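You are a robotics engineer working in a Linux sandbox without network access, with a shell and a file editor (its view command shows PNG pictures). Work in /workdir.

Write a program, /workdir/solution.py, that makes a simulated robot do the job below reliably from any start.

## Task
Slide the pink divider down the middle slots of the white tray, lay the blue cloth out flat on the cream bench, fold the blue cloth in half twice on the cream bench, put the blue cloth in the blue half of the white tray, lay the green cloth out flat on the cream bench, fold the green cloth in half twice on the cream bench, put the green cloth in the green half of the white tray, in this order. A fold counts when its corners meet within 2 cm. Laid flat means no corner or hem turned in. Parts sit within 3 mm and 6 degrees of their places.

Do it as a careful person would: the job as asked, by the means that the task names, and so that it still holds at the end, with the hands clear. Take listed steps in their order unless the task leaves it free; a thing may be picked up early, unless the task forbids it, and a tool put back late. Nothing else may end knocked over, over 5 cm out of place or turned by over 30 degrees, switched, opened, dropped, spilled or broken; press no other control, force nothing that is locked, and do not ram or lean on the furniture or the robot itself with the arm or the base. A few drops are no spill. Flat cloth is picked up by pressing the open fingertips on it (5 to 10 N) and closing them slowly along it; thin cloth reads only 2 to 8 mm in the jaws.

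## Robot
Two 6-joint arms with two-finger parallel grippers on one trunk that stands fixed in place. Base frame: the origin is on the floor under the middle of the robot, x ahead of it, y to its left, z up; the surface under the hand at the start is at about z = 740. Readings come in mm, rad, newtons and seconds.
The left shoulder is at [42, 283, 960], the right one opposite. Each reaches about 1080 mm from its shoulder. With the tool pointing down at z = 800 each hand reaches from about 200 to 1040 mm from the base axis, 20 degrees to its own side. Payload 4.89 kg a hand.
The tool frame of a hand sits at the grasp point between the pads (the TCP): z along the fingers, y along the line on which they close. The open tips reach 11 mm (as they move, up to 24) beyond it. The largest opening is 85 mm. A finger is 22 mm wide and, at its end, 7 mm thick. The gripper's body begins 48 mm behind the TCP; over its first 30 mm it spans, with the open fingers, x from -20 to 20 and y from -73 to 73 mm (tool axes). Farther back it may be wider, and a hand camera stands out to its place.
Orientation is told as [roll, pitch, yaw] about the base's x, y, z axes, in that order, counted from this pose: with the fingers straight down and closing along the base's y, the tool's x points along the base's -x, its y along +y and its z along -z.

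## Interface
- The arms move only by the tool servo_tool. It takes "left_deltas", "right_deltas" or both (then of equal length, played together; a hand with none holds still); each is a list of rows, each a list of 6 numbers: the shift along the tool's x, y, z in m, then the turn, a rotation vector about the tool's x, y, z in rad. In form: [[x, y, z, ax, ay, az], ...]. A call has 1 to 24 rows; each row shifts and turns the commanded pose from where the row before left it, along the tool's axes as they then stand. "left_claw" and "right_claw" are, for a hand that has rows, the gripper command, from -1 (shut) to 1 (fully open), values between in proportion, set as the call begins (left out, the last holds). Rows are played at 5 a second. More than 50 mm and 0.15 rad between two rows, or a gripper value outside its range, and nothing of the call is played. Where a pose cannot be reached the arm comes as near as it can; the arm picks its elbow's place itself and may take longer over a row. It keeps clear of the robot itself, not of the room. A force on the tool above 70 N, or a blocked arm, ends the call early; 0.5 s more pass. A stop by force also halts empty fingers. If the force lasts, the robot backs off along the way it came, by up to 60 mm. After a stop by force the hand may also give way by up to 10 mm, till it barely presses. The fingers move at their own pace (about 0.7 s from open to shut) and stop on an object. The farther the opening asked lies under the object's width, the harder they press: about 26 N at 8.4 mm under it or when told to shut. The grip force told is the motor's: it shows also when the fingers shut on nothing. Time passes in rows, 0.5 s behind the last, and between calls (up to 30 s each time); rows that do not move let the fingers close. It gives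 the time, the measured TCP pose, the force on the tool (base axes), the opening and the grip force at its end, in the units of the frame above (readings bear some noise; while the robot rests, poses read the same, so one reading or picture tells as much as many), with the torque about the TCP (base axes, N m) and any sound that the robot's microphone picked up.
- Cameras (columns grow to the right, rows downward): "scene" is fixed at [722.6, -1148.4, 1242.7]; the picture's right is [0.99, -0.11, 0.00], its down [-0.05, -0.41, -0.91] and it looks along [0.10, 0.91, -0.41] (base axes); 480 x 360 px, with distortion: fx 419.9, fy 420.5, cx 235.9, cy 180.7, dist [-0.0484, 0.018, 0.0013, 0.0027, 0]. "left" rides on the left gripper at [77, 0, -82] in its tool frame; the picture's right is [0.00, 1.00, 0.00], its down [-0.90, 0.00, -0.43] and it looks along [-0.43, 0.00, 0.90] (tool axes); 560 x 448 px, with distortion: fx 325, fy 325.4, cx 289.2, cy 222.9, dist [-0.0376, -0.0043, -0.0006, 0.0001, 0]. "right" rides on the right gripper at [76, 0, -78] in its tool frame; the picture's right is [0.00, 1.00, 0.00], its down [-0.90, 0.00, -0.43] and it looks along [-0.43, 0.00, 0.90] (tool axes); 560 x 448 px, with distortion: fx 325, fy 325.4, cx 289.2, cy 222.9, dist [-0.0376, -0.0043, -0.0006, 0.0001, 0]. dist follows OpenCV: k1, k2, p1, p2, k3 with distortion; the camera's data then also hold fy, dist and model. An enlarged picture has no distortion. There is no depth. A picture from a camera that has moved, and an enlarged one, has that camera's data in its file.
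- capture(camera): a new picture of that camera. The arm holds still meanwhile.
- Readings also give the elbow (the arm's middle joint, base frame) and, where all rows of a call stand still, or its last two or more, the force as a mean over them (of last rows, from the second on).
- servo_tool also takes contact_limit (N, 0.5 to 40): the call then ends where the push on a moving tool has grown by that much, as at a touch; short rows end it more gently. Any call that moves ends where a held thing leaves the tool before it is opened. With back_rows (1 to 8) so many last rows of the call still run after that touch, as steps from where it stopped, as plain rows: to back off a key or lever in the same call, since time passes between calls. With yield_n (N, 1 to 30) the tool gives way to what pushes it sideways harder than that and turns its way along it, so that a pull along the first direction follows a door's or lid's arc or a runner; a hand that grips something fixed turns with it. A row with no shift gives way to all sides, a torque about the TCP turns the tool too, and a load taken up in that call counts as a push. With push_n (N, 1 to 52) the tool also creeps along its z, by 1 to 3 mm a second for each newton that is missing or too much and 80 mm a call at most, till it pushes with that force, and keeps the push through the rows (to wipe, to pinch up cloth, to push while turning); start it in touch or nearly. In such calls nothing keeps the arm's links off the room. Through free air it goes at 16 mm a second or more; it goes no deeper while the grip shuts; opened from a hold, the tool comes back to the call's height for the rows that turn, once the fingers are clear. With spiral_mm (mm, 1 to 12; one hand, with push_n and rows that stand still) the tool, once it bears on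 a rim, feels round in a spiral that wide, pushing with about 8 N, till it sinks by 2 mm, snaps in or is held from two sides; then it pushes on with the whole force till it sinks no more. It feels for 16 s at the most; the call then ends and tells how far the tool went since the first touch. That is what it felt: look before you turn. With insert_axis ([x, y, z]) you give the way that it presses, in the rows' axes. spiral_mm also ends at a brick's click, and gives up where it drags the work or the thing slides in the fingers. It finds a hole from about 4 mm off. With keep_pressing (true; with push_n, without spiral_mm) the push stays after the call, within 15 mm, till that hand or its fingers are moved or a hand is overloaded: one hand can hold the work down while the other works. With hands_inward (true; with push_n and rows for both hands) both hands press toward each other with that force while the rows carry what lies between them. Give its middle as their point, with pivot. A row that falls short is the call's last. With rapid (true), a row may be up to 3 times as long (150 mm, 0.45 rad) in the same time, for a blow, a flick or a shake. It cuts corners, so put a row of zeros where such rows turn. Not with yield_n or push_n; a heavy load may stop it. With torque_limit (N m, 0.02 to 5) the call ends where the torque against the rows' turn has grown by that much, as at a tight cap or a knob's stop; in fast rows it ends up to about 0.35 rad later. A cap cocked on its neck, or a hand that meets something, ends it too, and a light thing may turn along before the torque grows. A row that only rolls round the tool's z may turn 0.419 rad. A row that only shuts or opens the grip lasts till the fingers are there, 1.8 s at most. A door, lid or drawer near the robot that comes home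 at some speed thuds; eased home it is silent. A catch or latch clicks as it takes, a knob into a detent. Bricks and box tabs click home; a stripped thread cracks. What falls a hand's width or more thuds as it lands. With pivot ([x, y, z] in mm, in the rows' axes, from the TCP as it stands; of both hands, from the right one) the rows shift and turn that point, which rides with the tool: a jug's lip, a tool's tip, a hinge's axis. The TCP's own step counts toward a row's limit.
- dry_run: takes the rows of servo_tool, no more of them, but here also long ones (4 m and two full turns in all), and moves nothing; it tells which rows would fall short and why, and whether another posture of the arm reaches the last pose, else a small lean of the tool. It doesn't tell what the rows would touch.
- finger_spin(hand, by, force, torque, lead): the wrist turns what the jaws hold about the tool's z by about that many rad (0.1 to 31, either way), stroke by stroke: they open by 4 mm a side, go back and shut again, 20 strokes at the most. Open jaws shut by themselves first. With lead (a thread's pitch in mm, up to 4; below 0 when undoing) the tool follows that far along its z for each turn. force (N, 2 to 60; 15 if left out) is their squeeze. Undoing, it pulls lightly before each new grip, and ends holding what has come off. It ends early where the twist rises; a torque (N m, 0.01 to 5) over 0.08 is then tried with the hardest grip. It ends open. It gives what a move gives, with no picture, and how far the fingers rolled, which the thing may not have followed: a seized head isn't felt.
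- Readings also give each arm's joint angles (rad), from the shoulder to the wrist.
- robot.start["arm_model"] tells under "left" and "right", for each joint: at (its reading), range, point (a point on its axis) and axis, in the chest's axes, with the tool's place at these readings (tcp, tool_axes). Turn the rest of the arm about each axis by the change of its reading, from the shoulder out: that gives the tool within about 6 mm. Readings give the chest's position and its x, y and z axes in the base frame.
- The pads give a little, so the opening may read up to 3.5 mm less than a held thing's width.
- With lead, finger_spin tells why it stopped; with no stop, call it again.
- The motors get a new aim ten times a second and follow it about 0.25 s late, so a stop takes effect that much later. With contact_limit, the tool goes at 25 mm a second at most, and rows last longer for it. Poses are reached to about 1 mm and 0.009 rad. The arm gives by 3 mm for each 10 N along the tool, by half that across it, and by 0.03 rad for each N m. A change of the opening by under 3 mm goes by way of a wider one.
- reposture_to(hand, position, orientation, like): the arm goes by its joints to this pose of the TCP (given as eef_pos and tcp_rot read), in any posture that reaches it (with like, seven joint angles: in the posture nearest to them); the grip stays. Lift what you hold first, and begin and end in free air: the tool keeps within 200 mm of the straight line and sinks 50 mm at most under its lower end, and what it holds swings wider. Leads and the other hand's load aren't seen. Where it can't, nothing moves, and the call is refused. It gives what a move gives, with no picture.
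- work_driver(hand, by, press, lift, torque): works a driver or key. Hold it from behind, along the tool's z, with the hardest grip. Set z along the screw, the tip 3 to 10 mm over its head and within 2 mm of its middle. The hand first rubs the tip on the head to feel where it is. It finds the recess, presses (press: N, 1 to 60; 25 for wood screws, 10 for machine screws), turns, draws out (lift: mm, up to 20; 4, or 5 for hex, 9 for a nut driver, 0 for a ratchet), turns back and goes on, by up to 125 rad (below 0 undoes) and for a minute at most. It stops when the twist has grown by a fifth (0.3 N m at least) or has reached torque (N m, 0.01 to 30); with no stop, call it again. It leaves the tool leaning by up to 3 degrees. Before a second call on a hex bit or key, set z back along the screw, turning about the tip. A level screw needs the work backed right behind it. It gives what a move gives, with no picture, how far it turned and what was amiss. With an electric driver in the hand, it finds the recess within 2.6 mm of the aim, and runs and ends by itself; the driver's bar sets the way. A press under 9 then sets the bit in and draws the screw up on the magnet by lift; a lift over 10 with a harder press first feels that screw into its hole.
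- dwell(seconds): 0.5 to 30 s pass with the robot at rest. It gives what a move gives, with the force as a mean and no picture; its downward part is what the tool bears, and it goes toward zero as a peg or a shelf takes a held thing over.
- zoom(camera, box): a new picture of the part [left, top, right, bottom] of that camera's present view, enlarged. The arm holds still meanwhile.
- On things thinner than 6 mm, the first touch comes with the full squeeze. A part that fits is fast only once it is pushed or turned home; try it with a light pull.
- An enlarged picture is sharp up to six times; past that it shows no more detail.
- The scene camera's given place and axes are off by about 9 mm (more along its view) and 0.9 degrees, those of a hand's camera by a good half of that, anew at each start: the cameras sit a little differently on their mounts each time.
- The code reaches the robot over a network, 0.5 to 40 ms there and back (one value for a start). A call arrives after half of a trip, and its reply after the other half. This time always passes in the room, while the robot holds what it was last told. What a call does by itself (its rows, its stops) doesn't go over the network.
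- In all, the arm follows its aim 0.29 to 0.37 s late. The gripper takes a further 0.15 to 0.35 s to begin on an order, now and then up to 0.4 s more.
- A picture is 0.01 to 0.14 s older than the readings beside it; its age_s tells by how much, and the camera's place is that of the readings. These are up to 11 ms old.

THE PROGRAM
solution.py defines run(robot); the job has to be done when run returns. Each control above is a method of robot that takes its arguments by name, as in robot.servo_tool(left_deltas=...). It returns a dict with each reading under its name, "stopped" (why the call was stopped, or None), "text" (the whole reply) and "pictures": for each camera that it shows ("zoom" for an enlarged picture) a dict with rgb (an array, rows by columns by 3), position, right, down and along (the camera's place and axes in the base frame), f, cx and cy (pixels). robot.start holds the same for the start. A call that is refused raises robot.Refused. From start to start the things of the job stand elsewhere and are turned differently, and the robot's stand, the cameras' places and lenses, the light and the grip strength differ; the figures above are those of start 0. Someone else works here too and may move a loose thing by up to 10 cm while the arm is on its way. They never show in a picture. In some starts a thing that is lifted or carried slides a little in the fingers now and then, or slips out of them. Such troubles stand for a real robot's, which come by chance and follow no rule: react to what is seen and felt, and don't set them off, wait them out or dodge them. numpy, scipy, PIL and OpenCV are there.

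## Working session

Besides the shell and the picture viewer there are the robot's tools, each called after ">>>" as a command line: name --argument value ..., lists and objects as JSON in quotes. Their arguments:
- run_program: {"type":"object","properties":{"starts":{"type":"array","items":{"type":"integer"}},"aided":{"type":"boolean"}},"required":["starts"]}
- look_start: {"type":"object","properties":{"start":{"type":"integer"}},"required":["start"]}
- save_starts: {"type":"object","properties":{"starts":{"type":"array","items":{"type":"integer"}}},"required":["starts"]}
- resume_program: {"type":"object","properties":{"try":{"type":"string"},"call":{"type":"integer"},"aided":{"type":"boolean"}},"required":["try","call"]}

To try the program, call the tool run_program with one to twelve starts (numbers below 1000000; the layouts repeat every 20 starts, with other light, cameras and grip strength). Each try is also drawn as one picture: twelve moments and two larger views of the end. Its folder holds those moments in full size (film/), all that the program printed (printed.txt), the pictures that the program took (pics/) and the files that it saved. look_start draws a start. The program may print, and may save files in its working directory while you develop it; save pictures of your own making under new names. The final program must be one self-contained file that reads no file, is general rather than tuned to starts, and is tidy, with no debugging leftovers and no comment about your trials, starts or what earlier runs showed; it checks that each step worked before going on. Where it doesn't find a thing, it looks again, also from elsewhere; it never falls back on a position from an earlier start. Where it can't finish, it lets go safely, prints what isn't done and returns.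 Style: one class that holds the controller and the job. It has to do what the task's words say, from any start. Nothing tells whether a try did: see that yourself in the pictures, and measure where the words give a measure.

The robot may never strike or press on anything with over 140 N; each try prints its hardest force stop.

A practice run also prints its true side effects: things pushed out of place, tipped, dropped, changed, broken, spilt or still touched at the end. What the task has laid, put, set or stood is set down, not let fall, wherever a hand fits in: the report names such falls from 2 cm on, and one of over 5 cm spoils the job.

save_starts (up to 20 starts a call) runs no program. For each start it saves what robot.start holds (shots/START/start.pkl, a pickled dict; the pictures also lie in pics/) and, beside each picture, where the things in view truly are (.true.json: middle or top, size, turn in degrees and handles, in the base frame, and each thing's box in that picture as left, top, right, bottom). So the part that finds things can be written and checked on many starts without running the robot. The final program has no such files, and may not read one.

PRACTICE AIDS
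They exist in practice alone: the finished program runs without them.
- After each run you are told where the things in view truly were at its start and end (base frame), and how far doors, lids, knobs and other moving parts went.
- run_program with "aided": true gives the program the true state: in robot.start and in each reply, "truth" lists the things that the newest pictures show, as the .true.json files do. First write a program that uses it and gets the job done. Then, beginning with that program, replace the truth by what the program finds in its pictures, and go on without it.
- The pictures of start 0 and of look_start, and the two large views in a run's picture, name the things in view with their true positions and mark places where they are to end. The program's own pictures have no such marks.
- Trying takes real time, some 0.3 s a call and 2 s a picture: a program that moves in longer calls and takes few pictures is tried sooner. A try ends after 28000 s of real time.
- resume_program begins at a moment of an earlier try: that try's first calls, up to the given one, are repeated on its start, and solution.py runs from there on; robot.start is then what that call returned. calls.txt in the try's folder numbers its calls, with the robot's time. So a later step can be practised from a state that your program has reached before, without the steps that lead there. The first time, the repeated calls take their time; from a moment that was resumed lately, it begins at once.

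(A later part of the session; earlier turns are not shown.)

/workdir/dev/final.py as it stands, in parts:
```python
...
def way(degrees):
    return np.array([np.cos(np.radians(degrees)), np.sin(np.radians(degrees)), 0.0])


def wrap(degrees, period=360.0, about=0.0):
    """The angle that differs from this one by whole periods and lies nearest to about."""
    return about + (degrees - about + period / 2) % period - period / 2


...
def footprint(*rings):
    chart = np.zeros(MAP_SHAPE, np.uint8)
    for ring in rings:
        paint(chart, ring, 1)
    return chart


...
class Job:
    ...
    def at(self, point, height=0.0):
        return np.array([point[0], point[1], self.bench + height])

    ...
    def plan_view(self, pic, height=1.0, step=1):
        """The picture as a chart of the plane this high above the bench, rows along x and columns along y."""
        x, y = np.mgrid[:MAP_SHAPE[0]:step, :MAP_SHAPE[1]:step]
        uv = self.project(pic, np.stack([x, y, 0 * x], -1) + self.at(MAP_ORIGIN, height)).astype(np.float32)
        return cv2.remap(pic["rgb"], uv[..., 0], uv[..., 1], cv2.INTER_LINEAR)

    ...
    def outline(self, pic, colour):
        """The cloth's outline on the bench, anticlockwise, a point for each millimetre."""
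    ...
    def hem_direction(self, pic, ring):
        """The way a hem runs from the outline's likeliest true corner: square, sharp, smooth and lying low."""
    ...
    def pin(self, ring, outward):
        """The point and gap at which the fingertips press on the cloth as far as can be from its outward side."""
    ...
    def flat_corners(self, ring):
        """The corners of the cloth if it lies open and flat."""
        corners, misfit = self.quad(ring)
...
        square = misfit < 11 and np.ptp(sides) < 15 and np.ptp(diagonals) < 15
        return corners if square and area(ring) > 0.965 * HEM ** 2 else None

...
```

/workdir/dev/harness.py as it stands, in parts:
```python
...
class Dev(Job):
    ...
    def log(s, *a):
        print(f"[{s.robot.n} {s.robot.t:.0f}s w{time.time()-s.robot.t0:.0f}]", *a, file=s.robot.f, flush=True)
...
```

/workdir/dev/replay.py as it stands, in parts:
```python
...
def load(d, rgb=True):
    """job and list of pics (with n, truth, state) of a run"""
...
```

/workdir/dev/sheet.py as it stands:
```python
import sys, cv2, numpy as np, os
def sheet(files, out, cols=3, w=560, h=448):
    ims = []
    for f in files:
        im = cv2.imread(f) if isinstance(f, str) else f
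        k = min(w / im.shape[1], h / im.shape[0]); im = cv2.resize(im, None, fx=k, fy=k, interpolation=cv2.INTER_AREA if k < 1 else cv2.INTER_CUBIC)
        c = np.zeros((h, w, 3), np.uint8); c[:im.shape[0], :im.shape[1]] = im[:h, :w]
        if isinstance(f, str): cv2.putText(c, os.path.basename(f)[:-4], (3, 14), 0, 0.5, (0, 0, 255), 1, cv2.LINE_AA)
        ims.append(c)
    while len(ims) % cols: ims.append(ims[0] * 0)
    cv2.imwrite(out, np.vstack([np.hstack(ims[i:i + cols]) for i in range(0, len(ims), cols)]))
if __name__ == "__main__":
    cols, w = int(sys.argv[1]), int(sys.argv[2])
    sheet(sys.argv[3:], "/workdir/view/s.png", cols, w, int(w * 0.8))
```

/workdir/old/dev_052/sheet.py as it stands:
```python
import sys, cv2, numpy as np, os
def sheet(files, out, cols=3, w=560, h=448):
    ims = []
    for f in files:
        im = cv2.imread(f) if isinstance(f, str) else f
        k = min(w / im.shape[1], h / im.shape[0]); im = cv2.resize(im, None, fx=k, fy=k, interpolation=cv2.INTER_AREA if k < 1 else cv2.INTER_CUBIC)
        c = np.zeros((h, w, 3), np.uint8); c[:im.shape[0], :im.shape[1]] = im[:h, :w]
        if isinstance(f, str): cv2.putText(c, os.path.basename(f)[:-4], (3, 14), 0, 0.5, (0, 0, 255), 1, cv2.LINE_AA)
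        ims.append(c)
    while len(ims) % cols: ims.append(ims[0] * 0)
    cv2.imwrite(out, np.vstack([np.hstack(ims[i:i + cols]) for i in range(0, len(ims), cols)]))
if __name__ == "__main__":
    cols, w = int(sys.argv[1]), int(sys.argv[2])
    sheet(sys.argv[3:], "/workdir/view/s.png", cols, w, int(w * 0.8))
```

```bash
cd /workdir; sed -n 830,1253p dev/final.py
```

```text
                choices.append((min(room, 30) + offset / 10 - abs(self.arm(hand, grip)[1]) / 40, hand, grip, offset))
        if not choices:
            raise RuntimeError("the divider lies out of reach")
        _, hand, (point, tool), offset = max(choices, key=lambda choice: choice[0])
        self.alone({hand: (point - 40 * tool[:, 2], tool)}, jaws={hand: 64})
        self.move({hand: (point, tool)}, contact_limit=5)
        self.set_jaws({hand: 0}, rest=1)
        if abs(self.opening(hand) - 2 * DIVIDER_HALF[2]) < 5 and self.rise([hand], 70, speed=60):
            self.held[hand] = "divider"
            return hand, offset
        self.let_go([hand], 66, 20)
        return None

    def raise_divider(self, centre, axes):
        """Pick the lying divider up, pass its long edge to the other hand, and stand it on the bench."""
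        lifted = self.lift_lying_divider(centre, axes)
        if lifted is None:
            return
        giver, offset = lifted
        taker, spot = OTHER[giver], self.work_spot("divider", 110, 110) + 110 * UP
        given, tool = (leaned(attitude(), way(90 * SIDE[hand]), 45) for hand in (giver, taker))
        point = spot + tool @ [offset / 5, 0, -3]
        meeting = {giver: (spot + given @ [-offset, 0, 6], given), taker: (point - 70 * tool[:, 2], tool)}
        if self.travel(meeting, jaws={taker: 36}, speed=150, ease=True):
            self.move({taker: (point - 30 * tool[:, 2], tool)})
            self.move({taker: (point, tool)}, contact_limit=6)
            self.set_jaws({taker: 0}, rest=1)
            self.held[taker] = "divider"
        self.let_go([giver], 66, 90)
        if taker in self.held:
            self.stand_divider(taker, (tool.T @ (spot - point), FINGERS_DOWN))

    def in_slots(self, centre, axes):
        seat, seat_axes = self.slot()
        miss = (centre + DIVIDER_HALF[2] * (axes[:, 2] - UP) - seat) @ seat_axes
        askew = wrap(heading(axes[:, 0]) - heading(seat_axes[:, 0]), 180)
        return (np.abs(miss) < [9, 3.5, 26]).all() and abs(askew) < 2

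    def press_home(self):
        """Push the divider down its slots with the fingertips, and feel how high it stands."""
        hand, (seat, axes) = self.tray_hand(), self.slot()
        tool = attitude(wrap(self.tray[3], 180))
        for run, force in ((0, 8), (60, 15), (-60, 15), (0, 25)):
            top = seat + axes @ [run, 0, DIVIDER_HALF[2]]
            self.travel({hand: (top + 30 * UP, tool)}, jaws={hand: 6})
            self.move({hand: (top - 6 * UP, tool)}, speed=12, contact_limit=force)
            height = self.tip(hand)[2] - top[2]
            self.rise([hand], 30)
            if run == 0 and abs(height) < 3:
                return
        raise RuntimeError("the divider sticks in its slots")

    def bring_divider(self, hand, hold, turn):
        """Carry the divider to its slots, checking on the way that it has not slid in the fingers."""
        for aside in (0, 0, 1.5, -1.5, 3, -3):
            hold = self.check_hold(hand, hold, turn)
            if hold is None or self.slide_in(hand, hold, turn, aside):
                self.let_go([hand])
                return
        self.stand_divider(hand, hold)

    def insert_divider(self):
        """Look where the divider is and take it a step further, until it is seen and felt to be home."""
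        near = None
        for _ in range(30):
            near, axes = self.find_divider(near)
            self.things.setdefault("stand", rectangle(near, heading(axes[:, 0]), DIVIDER_HALF[::2]))
            if self.in_slots(near, axes):
                self.press_home()
                return
            if axes[2, 2] < 0.95:
                self.raise_divider(near, axes)
                near = self.work_spot("divider", 110, 110)
            elif taken := self.take_divider(near, axes):
                self.bring_divider(*taken)
                near = self.tip(taken[0])
                self.find_tray(self.tray_hand())
        raise RuntimeError("the divider would not go into its slots")

    # Laying a cloth out flat

    def pressing(self, grips, gap, height=0.0):
        """The poses that hold the fingers, this far open, this high above the bench at these grips."""
        return {hand: (self.at(point, touching(axes, gap) + height), axes) for hand, (point, axes) in grips.items()}

    def press(self, grips, gap, force):
        self.move(self.pressing(grips, gap, 14), jaws=dict.fromkeys(grips, gap), speed=120)
        self.move(self.pressing(grips, gap), contact_limit=force)
        self.set_jaws(dict.fromkeys(grips, gap), rest=2, push_n=force)

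    def carry(self, stages, **options):
        """Pass through these stages, checking before and after that the fingers hold the cloth."""
        if min(map(self.opening, stages[0])) < CLOTH_IN_JAWS:
            raise RuntimeError("the cloth is not in the fingers")
        if not self.play(stages, **options) or min(map(self.opening, stages[0])) < CLOTH_IN_JAWS:
            raise RuntimeError("the cloth slipped from the fingers")

    def hoisted(self, hand, point, height, axes):
        """The pose this high above the point, or as much nearer to the arm's own side as it has to be."""
        points = np.linspace(self.at(point, height), self.at([580, 300 * SIDE[hand]], height), 40)
        return next((p for p in points if self.arm(hand, (p, axes))[0] > 20), points[-1]), axes

    def shake_out(self, colour, point):
        """Pinch the cloth here, let it hang, and draw it out along the bench. Gives the way to its trailing corner."""
        tool = attitude(wrap(self.tray[3], 180))
        hand = max(HANDS, key=lambda h: (self.reaches(h, (point, tool)), SIDE[h] * point[1]))
        self.alone(self.pressing({hand: (point, tool)}, PINCH_GAP, 70), jaws={hand: PINCH_GAP})
        self.press({hand: (point, tool)}, PINCH_GAP, PINCH_FORCE)
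        self.set_jaws({hand: 4.5}, rest=3, push_n=PINCH_FORCE)
        self.set_jaws({hand: 0}, rest=3)
        self.held[hand] = colour
        onward, middle = way(90 * SIDE[hand]), self.work_spot(colour, 125, 270)
        self.carry([{hand: self.hoisted(hand, point, height, tool)} for height in (100, 395)], ease=True)
        self.carry([{hand: self.hoisted(hand, middle - 200 * onward, 395, tool)}], ease=True, rest=2)
        self.carry([{hand: self.hoisted(hand, middle + run * onward, height, tool)}
                    for run, height in ((-150, 310), (90, 60), (140, 15))], speed=180)
        self.let_go([hand])
        self.things[colour] = rectangle(middle, 0, HEM / 2)
        return -onward

    def inside(self, ring, inset):
        """A chart of where fingertips can press on the cloth, this far within its outline."""
        chart = (depths(footprint(ring) & self.top) > inset) & (depths(footprint(self.tray_ring()) == 0) > 50)
        if not chart.any():
            raise RuntimeError("too little of the cloth lies free on the bench")
        return chart

    def unfold(self, colour):
        """Hang the cloth up by any end, and then by the corner that this brings out."""
        toward = way(self.dice.uniform(0, 360))
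        for _ in range(2):
            points = self.cells(self.inside(self.find_cloth(colour)[1], 18))
            toward = self.shake_out(colour, points[np.argmax(points @ toward)])

    def pin(self, ring, outward):
        """The point and gap at which the fingertips press on the cloth as far as can be from its outward side."""
        chart = self.inside(ring, 12)
        points, across = self.cells(chart), np.cross(UP, outward)
        choices = []
        for gap in (0, 30, 60):
            finger = (gap / 2 + 3) * across
            on_cloth = read(chart, points + finger + 0.5) & read(chart, points - finger + 0.5)
            merit = 0.6 * gap - points @ outward - 0.006 * ((points - points.mean(0)) @ across) ** 2 - 1e3 * ~on_cloth
            choices.append((merit.max(), gap, merit.argmax()))
        _, gap, best = max(choices)
        return points[best], gap

    def sliding(self, point, yaw, pivot, path):
        """The hand and its poses that press at this point and take the cloth's pivot through these places and turns."""
        marks = [np.r_[pivot, 0]] + [np.r_[place, turn] for place, turn in path]
        steps = np.vstack([np.linspace(a, b, 1 + int(abs(b[3] - a[3]) // 10), endpoint=False)
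                           for a, b in zip(marks, marks[1:])] + marks[-1:])
        choices = []
        for hand, flip in product(HANDS, (0, 180)):
            poses = [(step[:3] + spin(UP, step[3]) @ (point - pivot), attitude(yaw + flip + step[3])) for step in steps]
            margins, rolls = np.array([self.arm(hand, pose)[:2] for pose in poses]).T
            choices.append((min(margins.min() - 10, 165 - np.abs(np.unwrap(rolls, period=360)).max()), hand, poses))
        spare, hand, poses = max(choices, key=lambda choice: choice[0])
        if spare < 0:
            raise RuntimeError("the cloth cannot be slid there")
        return hand, poses

    def slide(self, colour, gap, hand, poses):
        """Press the fingertips on the cloth and take it through these poses, unless it has been moved meanwhile."""
        self.alone(self.pressing({hand: poses[0]}, gap, 105), jaws={hand: gap}, rest=1)
        if not self.unmoved(colour, hand):
            return False
        self.press({hand: poses[0]}, gap, SLIDE_FORCE)
        sunk = self.tip(hand)[2] - self.bench
        path = [(self.at(point, sunk), axes) for point, axes in poses[1:]]
        self.move({hand: path}, speed=SLIDE_SPEED, push_n=SLIDE_FORCE)
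        return True

    def draw_in(self, hand, start, end):
        """Draw the hanging cloth onto the bench step by step. If it catches on the edge, let it out again."""
        for _ in range(80):
            force, here = np.array(self.state[hand + "_ft_force"]), self.at(self.tip(hand))
            left = norm(end - here)
            if left < 5:
                return
            caught = -force @ self.inward > 1.7 + 0.25 * force[2]
            step = start - here if caught else min(left, 24) * unit(end - here)
            self.move({hand: (self.tip(hand) + step, None)}, speed=65, push_n=SLIDE_FORCE)

    def detour(self, colour, start, end):
        """The point to pass between these two so that the cloth keeps farthest from the other things."""
        def crowding(via):
            shifts = np.vstack([np.linspace(start, via, 12), np.linspace(via, end, 12)]) - start
            return (np.maximum(60 - read(room, self.things[colour][::10] + shifts[:, None]), 0) ** 2).sum()

        room = depths(self.obstacles(colour) == 0)
        step = ((end - start) @ self.inward) * self.inward
        return min([(start + end) / 2, start + step, end - step], key=crowding)

    def drape(self, colour, ring, outward):
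        """Pin one side of the cloth, slide the rest over the edge so that its folds drop open, and draw it back."""
        point, gap = self.pin(ring, outward)
        middle, spot = (ring.min(0) + ring.max(0)) / 2, self.work_spot(colour, 190, 190)
        turn = wrap(heading(-self.inward) - heading(outward))
        pinned = spot + spin(UP, turn) @ (point - middle)
        depth = (pinned - self.edge) @ self.inward
        room = depths(self.obstacles(colour) == 0)
        bar = pinned + np.outer(np.linspace(-HEM, HEM, 15) / 2, np.cross(UP, self.inward))
        back = next((d for d in range(240, 310, 5) if read(room, bar + (d + 35 - depth) * self.inward).min() < 5), 310)
        path = [(self.detour(colour, middle, spot), 0), (spot, 0)]
        path += [(spot + (d - depth) * self.inward, turn) for d in (depth, 30, back)]
        hand, poses = self.sliding(point, heading(outward), middle, path)
        if self.slide(colour, gap, hand, poses[:-1]):
            self.draw_in(hand, poses[-2][0], poses[-1][0])
            self.rise([hand], 70)
            self.things[colour] = ring - ring.mean(0) + pinned + (back - depth - 0.45 * HEM) * self.inward

    def flat_corners(self, ring):
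        """The corners of the cloth if it lies open and flat."""
        corners, misfit = self.quad(ring)
        sides = norm(corners - np.roll(corners, 1, 0), axis=1)
        diagonals = norm(corners[:2] - corners[2:], axis=1)
        square = misfit < 11 and np.ptp(sides) < 15 and np.ptp(diagonals) < 15
        return corners if square and area(ring) > 0.965 * HEM ** 2 else None

    def flatten(self, colour):
        """Hang one side of the cloth after another over the edge until it lies flat. Gives its corners."""
        sizes = []
        for _ in range(20):
            pic, ring = self.find_cloth(colour)
            flat = self.flat_corners(ring)
            if flat is not None:
                return flat
            sizes.append(area(ring) / HEM ** 2)
            if len(sizes) == 1:
                self.drape(colour, ring, self.hem_direction(pic, ring))
            elif len(sizes) > 8 or len(sizes) > 2 and sizes[-1] < min(0.62, sizes[-3] + 0.05):
                self.unfold(colour)
                sizes = []
            else:
                turn = cv2.minAreaRect(ring[:, :2].astype(np.float32))[2]
                self.drape(colour, ring, way(wrap(turn, 90, heading(self.inward) - 90)))
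        raise RuntimeError(f"the {colour} cloth would not lie flat")

    # Folding a cloth and putting it away

    def sides(self, colour, outward, size, slack):
        """The outward and the opposite corners of the cloth, which must be seen as a rectangle this wide and deep."""
        corners, misfit = self.quad(self.find_cloth(colour)[1], 0.42)
        near, far = facing(corners, outward)
        lengths = norm([near[0] - near[1], far[0] - far[1], *(near - far)], axis=1)
        if misfit > slack or np.abs(lengths - np.repeat(size, 2)).max() > slack + 2:
            raise RuntimeError(f"the {colour} cloth does not lie neatly")
        return near, far

    def overhang(self, colour, near, far, reach):
        """Slide the cloth until the side between its near corners stands this far out over the bench's edge."""
        line = np.cross(UP, self.inward)
        lengths = norm(near - far, axis=1)
        size = norm(far[0] - far[1]), lengths.mean()
        spot = self.work_spot(colour, 125, 165)
        place = spot + ((self.edge - spot) @ self.inward + size[1] / 2 - reach) * self.inward
        for attempt in range(5):
            middle = (near + far).mean(0) / 2
            outward = unit((near - far).sum(0) + np.cross(UP, (near + far)[0] - (near + far)[1]))
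            turn = wrap(heading(-self.inward) - heading(outward))
            miss = np.abs((self.edge - near) @ self.inward - reach).max()
            if miss < 5 + 2 * attempt and abs(turn) < 4 and abs((place - middle) @ line) < 25:
                return near, far
            path = [(spot, turn), (place, turn)] if abs(turn) > 45 else [(place, turn)]
            hand, poses = self.sliding(middle, heading(outward) + 90 * (size[1] > 1.5 * size[0]), middle, path)
            if self.slide(colour, 80, hand, poses):
                self.rise([hand], 70)
                self.things[colour], outward = self.things[colour] - middle + place, -self.inward
            near, far = self.sides(colour, outward, size, 22)
            near = far + [length * unit(a - b) for length, a, b in zip(lengths, near, far)]
        raise RuntimeError(f"the {colour} cloth would not lie at the bench's edge")

    def scooping(self, grips, out, height, gap):
        """The poses that hold the tips of the lower fingers this far out from the bench's edge and above it."""
        poses = {}
        for hand, (point, axes) in grips.items():
            from_finger = axes @ [0, np.sign(axes[2, 1]) * gap / 2, shortening(gap)]
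            poses[hand] = self.at(point, height) - out * self.inward + from_finger, axes
        return poses

    def clamp(self, colour, grips):
        """Bring the lower fingers under the overhanging hem, raise it, and shut the jaws on it."""
        self.alone(self.scooping(grips, 22, 30, OPEN), jaws=dict.fromkeys(grips, OPEN), rest=1)
        if not self.unmoved(colour, next(iter(grips))):
            raise RuntimeError(f"the {colour} cloth has been moved")
        self.play([self.scooping(grips, 22, -42, OPEN)])
        for out, height, gap in ((2, -42, OPEN), (2, 0, OPEN), (2, 4, 55), (-1, 7, 25), (-7, 12, 0)):
            self.play([self.scooping(grips, out, height, gap)], speed=70, jaws=dict.fromkeys(grips, gap), rest=1)
        self.held.update(dict.fromkeys(grips, colour))
        if max(map(self.opening, grips)) > 8:
            raise RuntimeError(f"the {colour} cloth is bunched in the fingers")

    def fold(self, colour, near, far, width):
        """Clamp the near corners at the edge and lay them on the far ones. Gives the ends of crease and hems."""
        def tool(hand, lean):
            return leaned(leaned(attitude(heading(-SIDE[hand] * line)), SIDE[hand] * line, SPLAY), self.inward, lean)

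        def stage(part, height, lean):
            points = starts + part * (ends - starts)
            return {hand: (self.at(point, height), tool(hand, lean)) for hand, point in zip(HANDS, points)}

        line = np.cross(UP, self.inward)
        near, far = self.overhang(colour, near, far, FOLD_OVERHANG)
        rims = np.array([crossing((b, a - b), (self.edge, line)) for a, b in zip(near, far)])
        together = np.outer([1, -1], unit(far[1] - far[0]))
        inset = min(FOLD_INSET, *(norm(left - right) / 2 - 48 for left, right in (rims, far)))
        starts = rims + inset * together
        gripped = [(HEM - CREASE - norm(a - b)) * unit(a - b) for a, b in zip(rims, far)]
        ends = far + (inset - width / 90) * together + gripped
        self.clamp(colour, stage(0, 0, -SCOOP_TILT))
        self.carry([stage(0.2, 62, -25), stage(0.42, 108, -5), stage(0.55, 110, 5)], speed=100)
        self.carry([stage(0.8, 56, 30), stage(0.96, 20, FOLD_LEAN), stage(1, 14, FOLD_LEAN)], speed=100)
        self.let_go(HANDS, 20, 32)
        return self.sides(colour, -self.inward, (width + 2, HEM / 2 - 4), 10)

    def press_creases(self, colour, crease, hems):
        """Press along both creases with the fingertips, so that the cloth keeps its shape. Gives what fold gives."""
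        hand, middle = self.tray_hand(), (crease + hems).mean(0) / 2
        for point in (crease[0], crease.mean(0), crease[1], (crease[1] + hems[1]) / 2, hems[1]):
            grips = {hand: (middle + 0.86 * (point - middle), attitude(heading(self.inward)))}
            self.alone(self.pressing(grips, 0, 75), jaws={hand: 0})
            self.press(grips, 0, CREASE_FORCE)
            self.rise([hand], 60)
        return self.sides(colour, -self.inward, (HEM / 2 + 2, HEM / 2 - 2), 10)

    def stow(self, colour, near, far):
        """Take the folded cloth by its open end, close to its four corners, and lay it in its half of the tray."""
        def lifted(run, height, tilt):
            tool = leaned(attitude(heading(line)), self.inward, -tilt)
            return {hand: (self.at(point + run * self.inward, height), tool)}

        def stage(short, height, lean):
            return {hand: (end - short * onward + height * UP, leaned(attitude(heading(onward) - 90), onward, lean))}

        hand, line = self.tray_hand(), np.cross(UP, self.inward)
        near, far = self.overhang(colour, near, far, STOW_OVERHANG)
        self.find_tray(hand)
        left, right = (crossing((b, a - b), (self.edge, line)) for a, b in zip(near, far))
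        point, onward = right + STOW_INSET * line, way(wrap(self.tray[3] + 90, 180, 90))
        aside = ((point - (left + right) / 2) @ line) * np.cross(onward, UP)
        end = self.compartment(colour) + aside + (HEM / 4 - 2 - STOW_OVERHANG) * onward
        self.clamp(colour, lifted(0, 0, SCOOP_TILT))
        self.carry([lifted(10, 70, CARRY_LEAN), lifted(70, 170, CARRY_LEAN)], speed=100)
        self.carry([stage(95, 175, CARRY_LEAN)], speed=130, ease=True, rest=2)
        if self.coloured(hand, colour, rectangle(self.compartment(colour), self.tray[3], 80)) < 0.82:
            raise RuntimeError("the tray has been moved")
        descent = [(95, 130, CARRY_LEAN), (85, 108, CARRY_LEAN), (46, 55, CARRY_LEAN),
                   (11, 22, STOW_LEAN), (0, 15, STOW_LEAN)]
        self.carry([stage(*step) for step in descent], speed=80)
        self.let_go([hand], 20, 32)
        del self.things[colour]

    def inspect(self, colour):
        """Look at the cloth's half of the tray. Gives a chart of the cloth and whether it lies smoothly within."""
        self.find_tray(self.tray_hand())
        view = self.plan_view(self.watch(self.tray_hand(), self.compartment(colour), 330), TRAY_FLOOR)
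        mask, middle = colour_mask(view, colour), self.square(colour, 45) > 0
        covered = mask[middle].mean() > 0.985
        spilt = mask > self.square(colour, 103)
        shade = cv2.GaussianBlur(np.log(view.sum(2, np.float32) + 10), (0, 0), 1.2)
        ridge = np.percentile(np.hypot(*np.gradient(shade))[middle], 99)
        return mask if covered else spilt, covered and ridge < 0.06 and not self.blobs(spilt, least=150)

    def retrieve(self, colour):
        """Take the cloth back to the bench if any of it lies in or on the tray."""
        mask = self.inspect(colour)[0]
        if (mask & footprint(self.tray_ring())).sum() > 500:
            depth = depths(mask & self.top) * (depths(self.tray_walls() == 0) > 42)
            if not depth.any():
                raise RuntimeError(f"the {colour} cloth is caught on the tray's wall")
            self.shake_out(colour, self.cells(depth == depth.max())[0])

    # The whole job

    def put_down(self):
        """Lower onto the bench whatever the hands still hold, and let go."""
        for hand in sorted(self.held, key=self.opening):
            if len(self.held) == 1 and self.opening(hand) > CLOTH_IN_JAWS and self.tip(hand)[2] > self.bench + 40:
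                upright = attitude(heading(-self.axes(hand)[:, 0]))
                self.alone({hand: (self.work_spot(self.held[hand]) + 75 * UP, upright)}, speed=120)
                self.rise([hand], -65, contact_limit=4)
            self.let_go([hand])

    def put_away(self, colour):
        """Flatten, fold and stow the cloth, starting over with it whenever a check fails."""
        for attempt in range(5):
            try:
                if attempt:
                    self.retrieve(colour)
                near, far = facing(self.flatten(colour), -self.inward)
                self.done.add(FLATTEN.format(colour))
                crease, hems = self.fold(colour, near, far, HEM)
                crease, hems = self.fold(colour, *np.stack([hems, crease], 1), HEM / 2)
                crease, hems = self.press_creases(colour, crease, hems)
                self.done.add(FOLD.format(colour))
                self.stow(colour, hems[::-1], crease[::-1])
                if not self.inspect(colour)[1]:
                    raise RuntimeError(f"the {colour} cloth does not lie neatly in the tray")
                self.done.add(STOW.format(colour))
                return
            except RuntimeError as trouble:
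                print(f"Starting over: {trouble}.")
                self.done -= {FLATTEN.format(colour), FOLD.format(colour)}
                self.put_down()
        raise RuntimeError(f"the {colour} cloth could not be put away")

    def run(self):
        try:
            self.calibrate()
            self.survey()
            self.insert_divider()
            self.done.add(DIVIDE)
            for colour in COLOURS:
                self.put_away(colour)
        except (RuntimeError, self.robot.Refused) as trouble:
            print(f"Stopped: {trouble}. Not done: {'; '.join(step for step in STEPS if step not in self.done)}.")
        with suppress(RuntimeError, self.robot.Refused):
            self.put_down()
            self.alone({})


def run(robot):
    Job(robot).run()
```

```bash
cd /workdir/dev; ls; cat seq.py; cat droop.py; cat harness.py; cat wrapper.py 2>/dev/null; cat mk2.sh; cat g2.py
```

```text
__pycache__
base.py
brief.py
build.py
cal.py
calls.py
cloth.py
col.py
core.py
depth.py
div.py
droop.py
e1.py
e10.py
e11.py
e12.py
e2.py
e3.py
e4.py
e5.py
e6.py
e7.py
e8.py
e9.py
ed.py
ex.py
exp.py
f1.py
f2.py
f3.py
f4.py
f5.py
f6.py
f7.py
fake.py
final.py
flat.py
flats.py
fold.py
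fstat.py
g1.py
g2.py
harness.py
last.sh
layers.py
mk.sh
mk2.sh
pics.py
plans.py
rec.py
replay.py
see.py
seq.py
sheet.py
t1.py
t10.py
t2.py
t3.py
t4.py
t5.py
t6.py
t7.py
t8.py
t9.py
tidy.py
tops.py
trays.py
wrapper.py
import sys, glob, re; sys.path.insert(0, '/workdir/dev')
from replay import *
from sheet import sheet
from plans import crop
ims=[]; n=int(sys.argv[1])
for a in sys.argv[2:]:
    r,want=a.split(":"); d="/workdir/runs/"+r; j,pics=load(d); P={p["n"]:p for p in pics}; row=[]; col="blue"
    for l in open(d+"/log.txt"):
        if "*green" in l: col="green"
        m=re.match(r"\[(\d+) .*quad .*\] (\S+) (\d+)$",l.rstrip())
        if m and int(m.group(1)) in P and col==want and int(m.group(3))>0:
            im=crop(j,P[int(m.group(1))],col,400); cv2.putText(im,f"{r[-3:]} {m.group(2)} {m.group(3)}",(3,392),0,1.1,(0,255,255),2); row.append(im)
    row=row[1:]
    while len(row)%n: row.append(row[0]*0)
    ims+=row
sheet(ims,"/workdir/view/s.png",n,1900//n,1900//n)
import sys, glob, re; sys.path.insert(0, '/workdir/dev')
from replay import *
from multiprocessing import Pool
def one(d):
    try: j,pics=load(d)
    except Exception: return []
    P={p["n"]:p for p in pics}; col="blue"; out=[]; looks=[]; flat=None
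    for l in open(d+"/log.txt"):
        if "*green" in l: col="green"
        m=re.match(r"\[(\d+) .*quad .*\] (\S+) (\d+)$",l.rstrip())
        if m:
            looks.append(int(m.group(1)))
            if int(m.group(3)): flat=looks[-1]
        if "*m1" in l:
            E=[]
            for n in (flat,looks[-2]):
                ring=j.outline(P[n],col); near,far=S.facing(ring[j.extremes(ring)],-S.way(0)); E.append(np.linalg.norm(near-far[::-1],axis=1))
            c0=np.array(P[looks[-2]]["truth"][col+" cloth"]["own_corners"]); c=np.array(P[looks[-1]]["truth"][col+" cloth"]["own_corners"])
            for k in (0,1):
                a=np.linalg.norm(c0-near[k],axis=1).argmin(); b=np.linalg.norm(c0-far[k],axis=1).argmin()
                out.append((E[0][k]-E[1][k],E[1][k],c[a,2]-740,np.linalg.norm(c[a]-c[b]),740-c0[a,2]))
    return out
if __name__=="__main__":
    R=np.array(sum(Pool(8).map(one,sorted(sum((glob.glob(f"/workdir/runs/{a}") for a in sys.argv[1:]),[]))),[])); np.save("/tmp/droop.npy",R)
    np.set_printoptions(precision=2); print(len(R)); print(np.corrcoef(R.T))
    print(" ".join("%.0f/%.0f:z%.0f,%.0f"%tuple(r[:4]) for r in R[np.argsort(-R[:,0])] if r[0]>9 or r[3]>14))

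import time, os, re, pickle
np.set_printoptions(precision=1, suppress=True, linewidth=220)
class Spy:
    def __init__(s, robot):
        s.r = robot; s.start = robot.start; s.Refused = robot.Refused; s.n = 0; s.t0 = time.time(); s.truth = {}; s.eat(robot.start)
        s.f = open("log.txt", "w"); s.rec = open("rec.pkl", "wb")
    def eat(s, r):
        for t in r.get("truth") or []: s.truth[t["name"]] = t
        if "time_s" in r: s.t = r["time_s"]
    def __getattr__(s, name):
        def call(**kw):
            r = getattr(s.r, name)(**kw); s.n += 1; s.eat(r)
            pickle.dump((s.n, name, kw, {k: v for k, v in r.items() if k != "pictures"}, {c: dict(p, rgb=None) for c, p in r.get("pictures", {}).items()}), s.rec); s.rec.flush()
            return r
        return call
class Dev(Job):
    def __init__(s, robot):
        super().__init__(Spy(robot))
        m = re.search(r"start(\d+)", os.getcwd()); s.no = int(m.group(1)) if m else 0
        s.sc = robot.start.get("pictures", {}).get("scene")
    def log(s, *a):
        print(f"[{s.robot.n} {s.robot.t:.0f}s w{time.time()-s.robot.t0:.0f}]", *a, file=s.robot.f, flush=True)
    def note(s, tag="", hands=HANDS):
        r = s.state
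        s.log(tag, *[f"{h[0]}:{s.tip(h)} F{np.array(r.get(h+'_mean force', r[h+'_ft_force']))} w{r[h+'_gripper_width']} g{r[h+'_grip_force']}" for h in hands], (r["stopped"] or "")[:90])
    def own(s, colour):
        t = s.robot.truth.get(colour + " cloth")
        return None if t is None else np.array(t["own_corners"])
    def show(s, colour, tag=""):
        t = s.robot.truth.get(colour + " cloth")
        if t:
            c = s.own(colour); s.log("  TRUE", tag, c.astype(int).tolist(), t["lies_open"], t["top_z"], np.linalg.norm(c - np.roll(c, -1, 0), axis=1))
    def true_corner(s, colour, p):
        c = s.own(colour)
        if c is None: return ""
        d = np.linalg.norm(c[:, :2] - p[:2], axis=1); return f"c{d.argmin()}:{d.min():.0f}"
    def meet(s, colour, n):
        c = s.own(colour)
        if c is None: return
        D = np.linalg.norm(c[:, None] - c, axis=2)
        if n: s.log(f"*m{n}", np.round(min([D[0, 1], D[2, 3]], [D[0, 3], D[1, 2]], key=sum) if n == 1 else D.max()).astype(int))
    def caught(s, colour):
        c = s.own(colour)
        if c is None: return
        s.log("*in", *[np.round((min(c, key=lambda p: np.linalg.norm(p - s.tip(h))) - s.tip(h)) * [1, SIDE[h], 1]).astype(int) for h in HANDS])
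    zooms = False
    def keep(s):
        pickle.dump((s.mount, s.tray, s.bench), open("cal.pkl", "wb")); cv2.imwrite("top.png", s.top * 255); s.log("edge", s.edge, s.inward)
    def trouble(s, e):
        import traceback
        s.log("TROUBLE", str(e), " < ".join(f"{f.name}:{f.lineno}" for f in traceback.extract_tb(e.__traceback__)[::-1]))
    def variant(s, colour):
        s.col = colour; s.log("*" + colour)
    def pre(s):
        c = s.own(s.col)
        if c is not None: s.log("*z%d" % (c[:, 2].max() - 740)); s.show(s.col, "pre")
    def diag(s, tag, colour=None):
        c = s.own(colour or s.col)
        if c is not None: s.log("*" + tag, np.round(np.linalg.norm(c[:2] - c[2:], axis=1)).astype(int))
    col = "blue"
    def resume(s, d):
        s.mount, s.tray, s.bench = pickle.load(open(f"/workdir/runs/{d}/cal.pkl", "rb")); s.top = (cv2.imread(f"/workdir/runs/{d}/top.png", 0) > 0).astype(np.uint8)
        s.edge, s.inward = s.at([454, 0]), way(0); s.top[:204] = 0
        s.k = int(re.search(r"/(\d+)_start", os.getcwd()).group(1))
    def quick(s):
        f = f"/workdir/cals/{s.no}.pkl"
        s.calibrate(); pickle.dump((s.mount, s.tray, s.bench), open("cal.pkl", "wb"))
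        t = s.robot.truth["pink divider"]; s.things["stand"] = rectangle(np.array(t["centre"]), t["yaw"], np.array([89, 25]))
        s.survey(); cv2.imwrite("top.png", s.top * 255)
    def scene(s, p, size=400):
        if s.sc is None: s.sc = s.robot.capture(camera="scene")["pictures"]["scene"]
        c = s.sc
        d = np.array(p) - c["position"]; z = d @ c["along"]
        u, v = c["cx"] + c["f"] * (d @ c["right"]) / z, c["cy"] + c["f"] * (d @ c["down"]) / z
        r = c["f"] * size / 2 / z
        try: s.robot.zoom(camera="scene", box=[int(x) for x in (max(0, u - r * 1.25), max(0, v - r), min(480, u + r * 1.25), min(360, v + r))])
        except s.robot.Refused as e: s.log("zoom refused", e)
def run(robot):
    import traceback
    s = Dev(robot)
    try: main(s)
    except Exception as e: s.log("CRASH", " < ".join(f"{f.name}:{f.lineno}" for f in traceback.extract_tb(e.__traceback__)[::-1]), repr(e))


def _wrap():
    def flatten(s, colour):
        s.col = colour; s.log("*" + colour); r = Job.flatten(s, colour); t = s.robot.truth.get(colour + " cloth"); s.log("*open", t and t["lies_open"]); return r
    def flat_corners(s, ring):
        s.show(s.col, "look"); c, misfit = s.quad(ring)
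        s.log("quad", np.linalg.norm(c - np.roll(c, 1, 0), axis=1), np.linalg.norm(c[:2] - c[2:], axis=1), round(misfit, 1), round(np.sqrt(area(ring))))
        return Job.flat_corners(s, ring)
    def drape(s, *a):
        s.log("drape"); return Job.drape(s, *a)
    def shake_out(s, *a):
        s.log("*shake"); return Job.shake_out(s, *a)
    def survey(s):
        Job.survey(s); s.keep()
    def sides(s, colour, outward, size, slack):
        try: return Job.sides(s, colour, outward, size, slack)
        finally:
            c, misfit = s.quad(s.things[colour], 0.42); near, far = facing(c, outward); s.show(colour, "look")
            s.log("quad", np.linalg.norm([near[0] - near[1], far[0] - far[1], *(near - far)], axis=1), np.linalg.norm(c[:2] - c[2:], axis=1), round(misfit, 1), 0)
            if slack < 15: s.meet(colour, 1 if size[0] > 200 else 2)
    def clamp(s, colour, grips):
        Job.clamp(s, colour, grips); s.note("pinched", grips)
    def let_go(s, hands, width=40, back=0):
        if back == 32: s.show(s.col)
        Job.let_go(s, hands, width, back)
    def inspect(s, colour):
        r = Job.inspect(s, colour); s.show(colour, "look"); s.meet(colour, 2); s.log("*seen", 1.0 * r[1], 0, r[1]); return r
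    def put_down(s):
        import sys
        if sys.exc_info()[1]: s.trouble(sys.exc_info()[1])
        Job.put_down(s)
    def take_divider(s, *a):
        s.log("*take"); return Job.take_divider(s, *a)
    for k, v in list(locals().items()): setattr(Dev, k, v)
_wrap()
def main(s):
    s.run()
#!/bin/bash
cd /workdir; cat dev/final.py dev/harness.py dev/wrapper.py $1 > solution.py; python3 -m py_compile solution.py; date
def main(s):
    global STOW_INSET
    d = f"053_start{s.no}" if s.no > 211 else f"052_start{s.no}"
    s.resume(d)
    m = re.search(r"edge \[(.*?)\] \[(.*?)\]", open(f"/workdir/runs/{d}/log.txt").read()); s.edge = np.array(m.group(1).split(), float); s.inward = unit(s.edge * [1, 1, 0])
    s.things["green"] = rectangle(np.array([812, 244]), 0, np.array([85, 125])); s.things["blue"] = rectangle(np.array([660, 0]), 0, 68)
    crease, hems = s.sides("blue", -s.inward, (138, 132), 10)
    STOW_INSET, pat = [(38, 0), (45, 0), (45, 1)][(s.k - 56) % 3]
    if pat:
        mid = (crease + hems).mean(0) / 2
        for c in (crease[0], crease.mean(0), crease[1], (crease[1] + hems[1]) / 2, hems[1]):
            p = mid + 0.86 * (c - mid); g = {"right": (p, attitude())}
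            s.alone(s.pressing(g, 0, 60), jaws={"right": 0}); s.press(g, 0, 10); s.rise(["right"], 60)
        crease, hems = s.sides("blue", -s.inward, (138, 132), 14)
    s.stow("blue", hems[::-1], crease[::-1]); s.inspect("blue")
```

```bash
cd /workdir/dev; cat plans.py replay.py; cat > pins.py <<'E'
import sys, glob, re; sys.path.insert(0, '/workdir/dev')
from replay import *
from sheet import sheet
ims=[]; n=int(sys.argv[1]); W=400
for a in sys.argv[2:]:
    r,want=a.split(":"); d="/workdir/runs/"+r; j,pics=load(d); P={p["n"]:p for p in pics}; row=[]; col="blue"
    j.top=(cv2.imread(d+"/top.png",0)>0).astype(np.uint8); j.inward=S.way(0); j.edge=j.at([454,0])
    for l in open(d+"/log.txt"):
        if "*green" in l: col="green"
        m=re.match(r"\[(\d+) .*quad .*\] (\S+) (\d+)$",l.rstrip())
        if m and int(m.group(1)) in P and col==want and int(m.group(3))>0:
            p=P[int(m.group(1))]; ring=j.outline(p,col); v=j.plan_view(p).copy()
            g=v.astype(np.float32).sum(2); mk=S.footprint(ring)>0; lo,hi=np.percentile(g[mk],[1,99]); lo-=15; hi+=10
            v=np.repeat(np.clip((g-lo)/(hi-lo)*255,0,255).astype(np.uint8)[...,None],3,2).copy(); v[~mk]=(90,60,60)
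            if not row: out=j.hem_direction(p,ring)
            else: out=S.way(S.wrap(cv2.minAreaRect(ring[:,:2].astype(np.float32))[2],90,-90))
            px=lambda q: tuple(int(x) for x in (np.array(q)[:2]-S.MAP_ORIGIN)[::-1])
            if j.flat_corners(ring) is None:
                pt,gap=j.pin(ring,out); ac=np.cross(S.UP,out)
                for s in (1,-1): cv2.line(v,px(pt+s*(gap/2+3)*ac-11*out),px(pt+s*(gap/2+3)*ac+11*out),(255,0,0),5)
                cv2.arrowedLine(v,px(pt),px(pt+60*out),(255,0,0),2)
            for k,c in enumerate(p["truth"][col+" cloth"]["own_corners"]):
                cv2.circle(v,px(c),4,(255,255,0) if c[2]>743.5 else (0,255,0),-1); cv2.putText(v,str(k),px(c),0,0.8,(255,255,0) if c[2]>743.5 else (0,255,0),2)
            c=px((ring.min(0)+ring.max(0))/2); v=np.pad(v,((W,W),(W,W),(0,0)))
            im=v[c[1]+W//2:c[1]+W//2+W,c[0]+W//2:c[0]+W//2+W][...,::-1].copy()
            cv2.putText(im,f"{r[-3:]} {m.group(2)} {m.group(3)}",(3,392),0,0.9,(0,255,255),2); row.append(im)
    while len(row)%n: row.append(row[0]*0)
    ims+=row
sheet(ims,"/workdir/view/s.png",n,1900//n,1900//n)
E
python3 pins.py 5 059_start224:blue 053_start223:blue 059_start225:blue 059_start224:green
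```

```text
import sys, glob, re; sys.path.insert(0, '/workdir/dev')
from replay import *
from sheet import sheet
def crop(j, p, col, size=400, own=True):
    v = j.plan_view(p)[:, :, ::-1].copy(); t = p["truth"].get(col + " cloth")
    m = S.colour_mask(v[:, :, ::-1], col)
    if t:
        c = np.array(t["own_corners"])[:, :2]; mid = (np.array(t["corners"])[:, :2].min(0) + np.array(t["corners"])[:, :2].max(0)) / 2
        for i, q in enumerate(c): 
            u = tuple(np.round(q - S.MAP_ORIGIN)[::-1].astype(int).tolist()); cv2.circle(v, u, 2, (0, 0, 255), -1); cv2.putText(v, str(i), u, 0, 0.7 * size / 400, (0, 0, 255), 2 if size > 300 else 1)
    else:
        try: r = j.outline(p, col); mid = (r.min(0) + r.max(0))[:2] / 2
        except RuntimeError: mid = j.tray[:2] + (96 if col == "green" else -96) * S.way(j.tray[3])[:2]
    return cv2.getRectSubPix(v, (size, size), tuple((mid - S.MAP_ORIGIN)[::-1].tolist()))
if __name__ == "__main__":
    ims = []
    for d in sorted(glob.glob(f"/workdir/runs/{sys.argv[1]}"), key=lambda d: int(d.split("start")[1])):
        j, pics = load(d); P = {p["n"]: p for p in pics}; col = "blue"
        for l in open(d + "/log.txt"):
            if "*green" in l: col = "green"
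            m = re.match(r"\[(\d+) .*TRUE (%s)" % sys.argv[2], l)
            if m and int(m.group(1)) in P:
                im = crop(j, P[int(m.group(1))], col, int(sys.argv[5]) if len(sys.argv) > 5 else 400); im = cv2.resize(im, (400, 400), interpolation=cv2.INTER_CUBIC); cv2.putText(im, f"s{d.split('start')[1]} #{m.group(1)} {m.group(2)}", (3, 24), 0, 0.9, (0, 255, 255), 2); ims.append(im)
    w = int(sys.argv[4]); sheet(ims, "/workdir/view/s.png", int(sys.argv[3]), w, w)
import sys, glob, json, pickle, cv2, numpy as np
sys.path.insert(0, '/workdir/dev'); sys.path.insert(0, '/workdir')
from rec import rec
import solution as S
class R0:
    Refused = Exception
    def __init__(s, st): s.start = st
def load(d, rgb=True):
    """job and list of pics (with n, truth, state) of a run"""
    R = rec(d); j = S.Job(R0(R[0][3])); out = []; truth = {}
    caps = [r for r in R if r[1] == "capture" and r[2]["camera"] != "scene"]
    files = sorted((f for f in glob.glob(d + "/pics/*.png") if f.endswith(("left.png", "right.png"))), key=lambda f: int(f.split("/")[-1].split("_")[0]))
    pos = [json.load(open(f[:-4] + ".json"))["position"] for f in files]; k = 0
    for n, name, kw, r, pics in R:
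        for t in r.get("truth") or []: truth[t["name"]] = t
        if "left_eef_pos" in r: j.state = r
        if name == "capture" and kw["camera"] != "scene":
            h = kw["camera"]; o = S.OTHER[h]
            m = [i for i in range(k, len(files)) if np.abs(np.array(pos[i]) - pics[h]["position"]).max() < 0.06]
            if not m: continue
            k = m[0] + 1; f = files[m[0]]
            out.append(dict(pics[h], rgb=cv2.imread(f)[:, :, ::-1].copy() if rgb else None, hand=h, opening=j.opening(h), balls=j.arm(o, j.pose(o))[2], n=n, truth=dict(truth), state=j.state, file=f))
    try: j.mount, j.tray, j.bench = pickle.load(open(d + "/cal.pkl", "rb"))
    except Exception: pass
    return j, out
```

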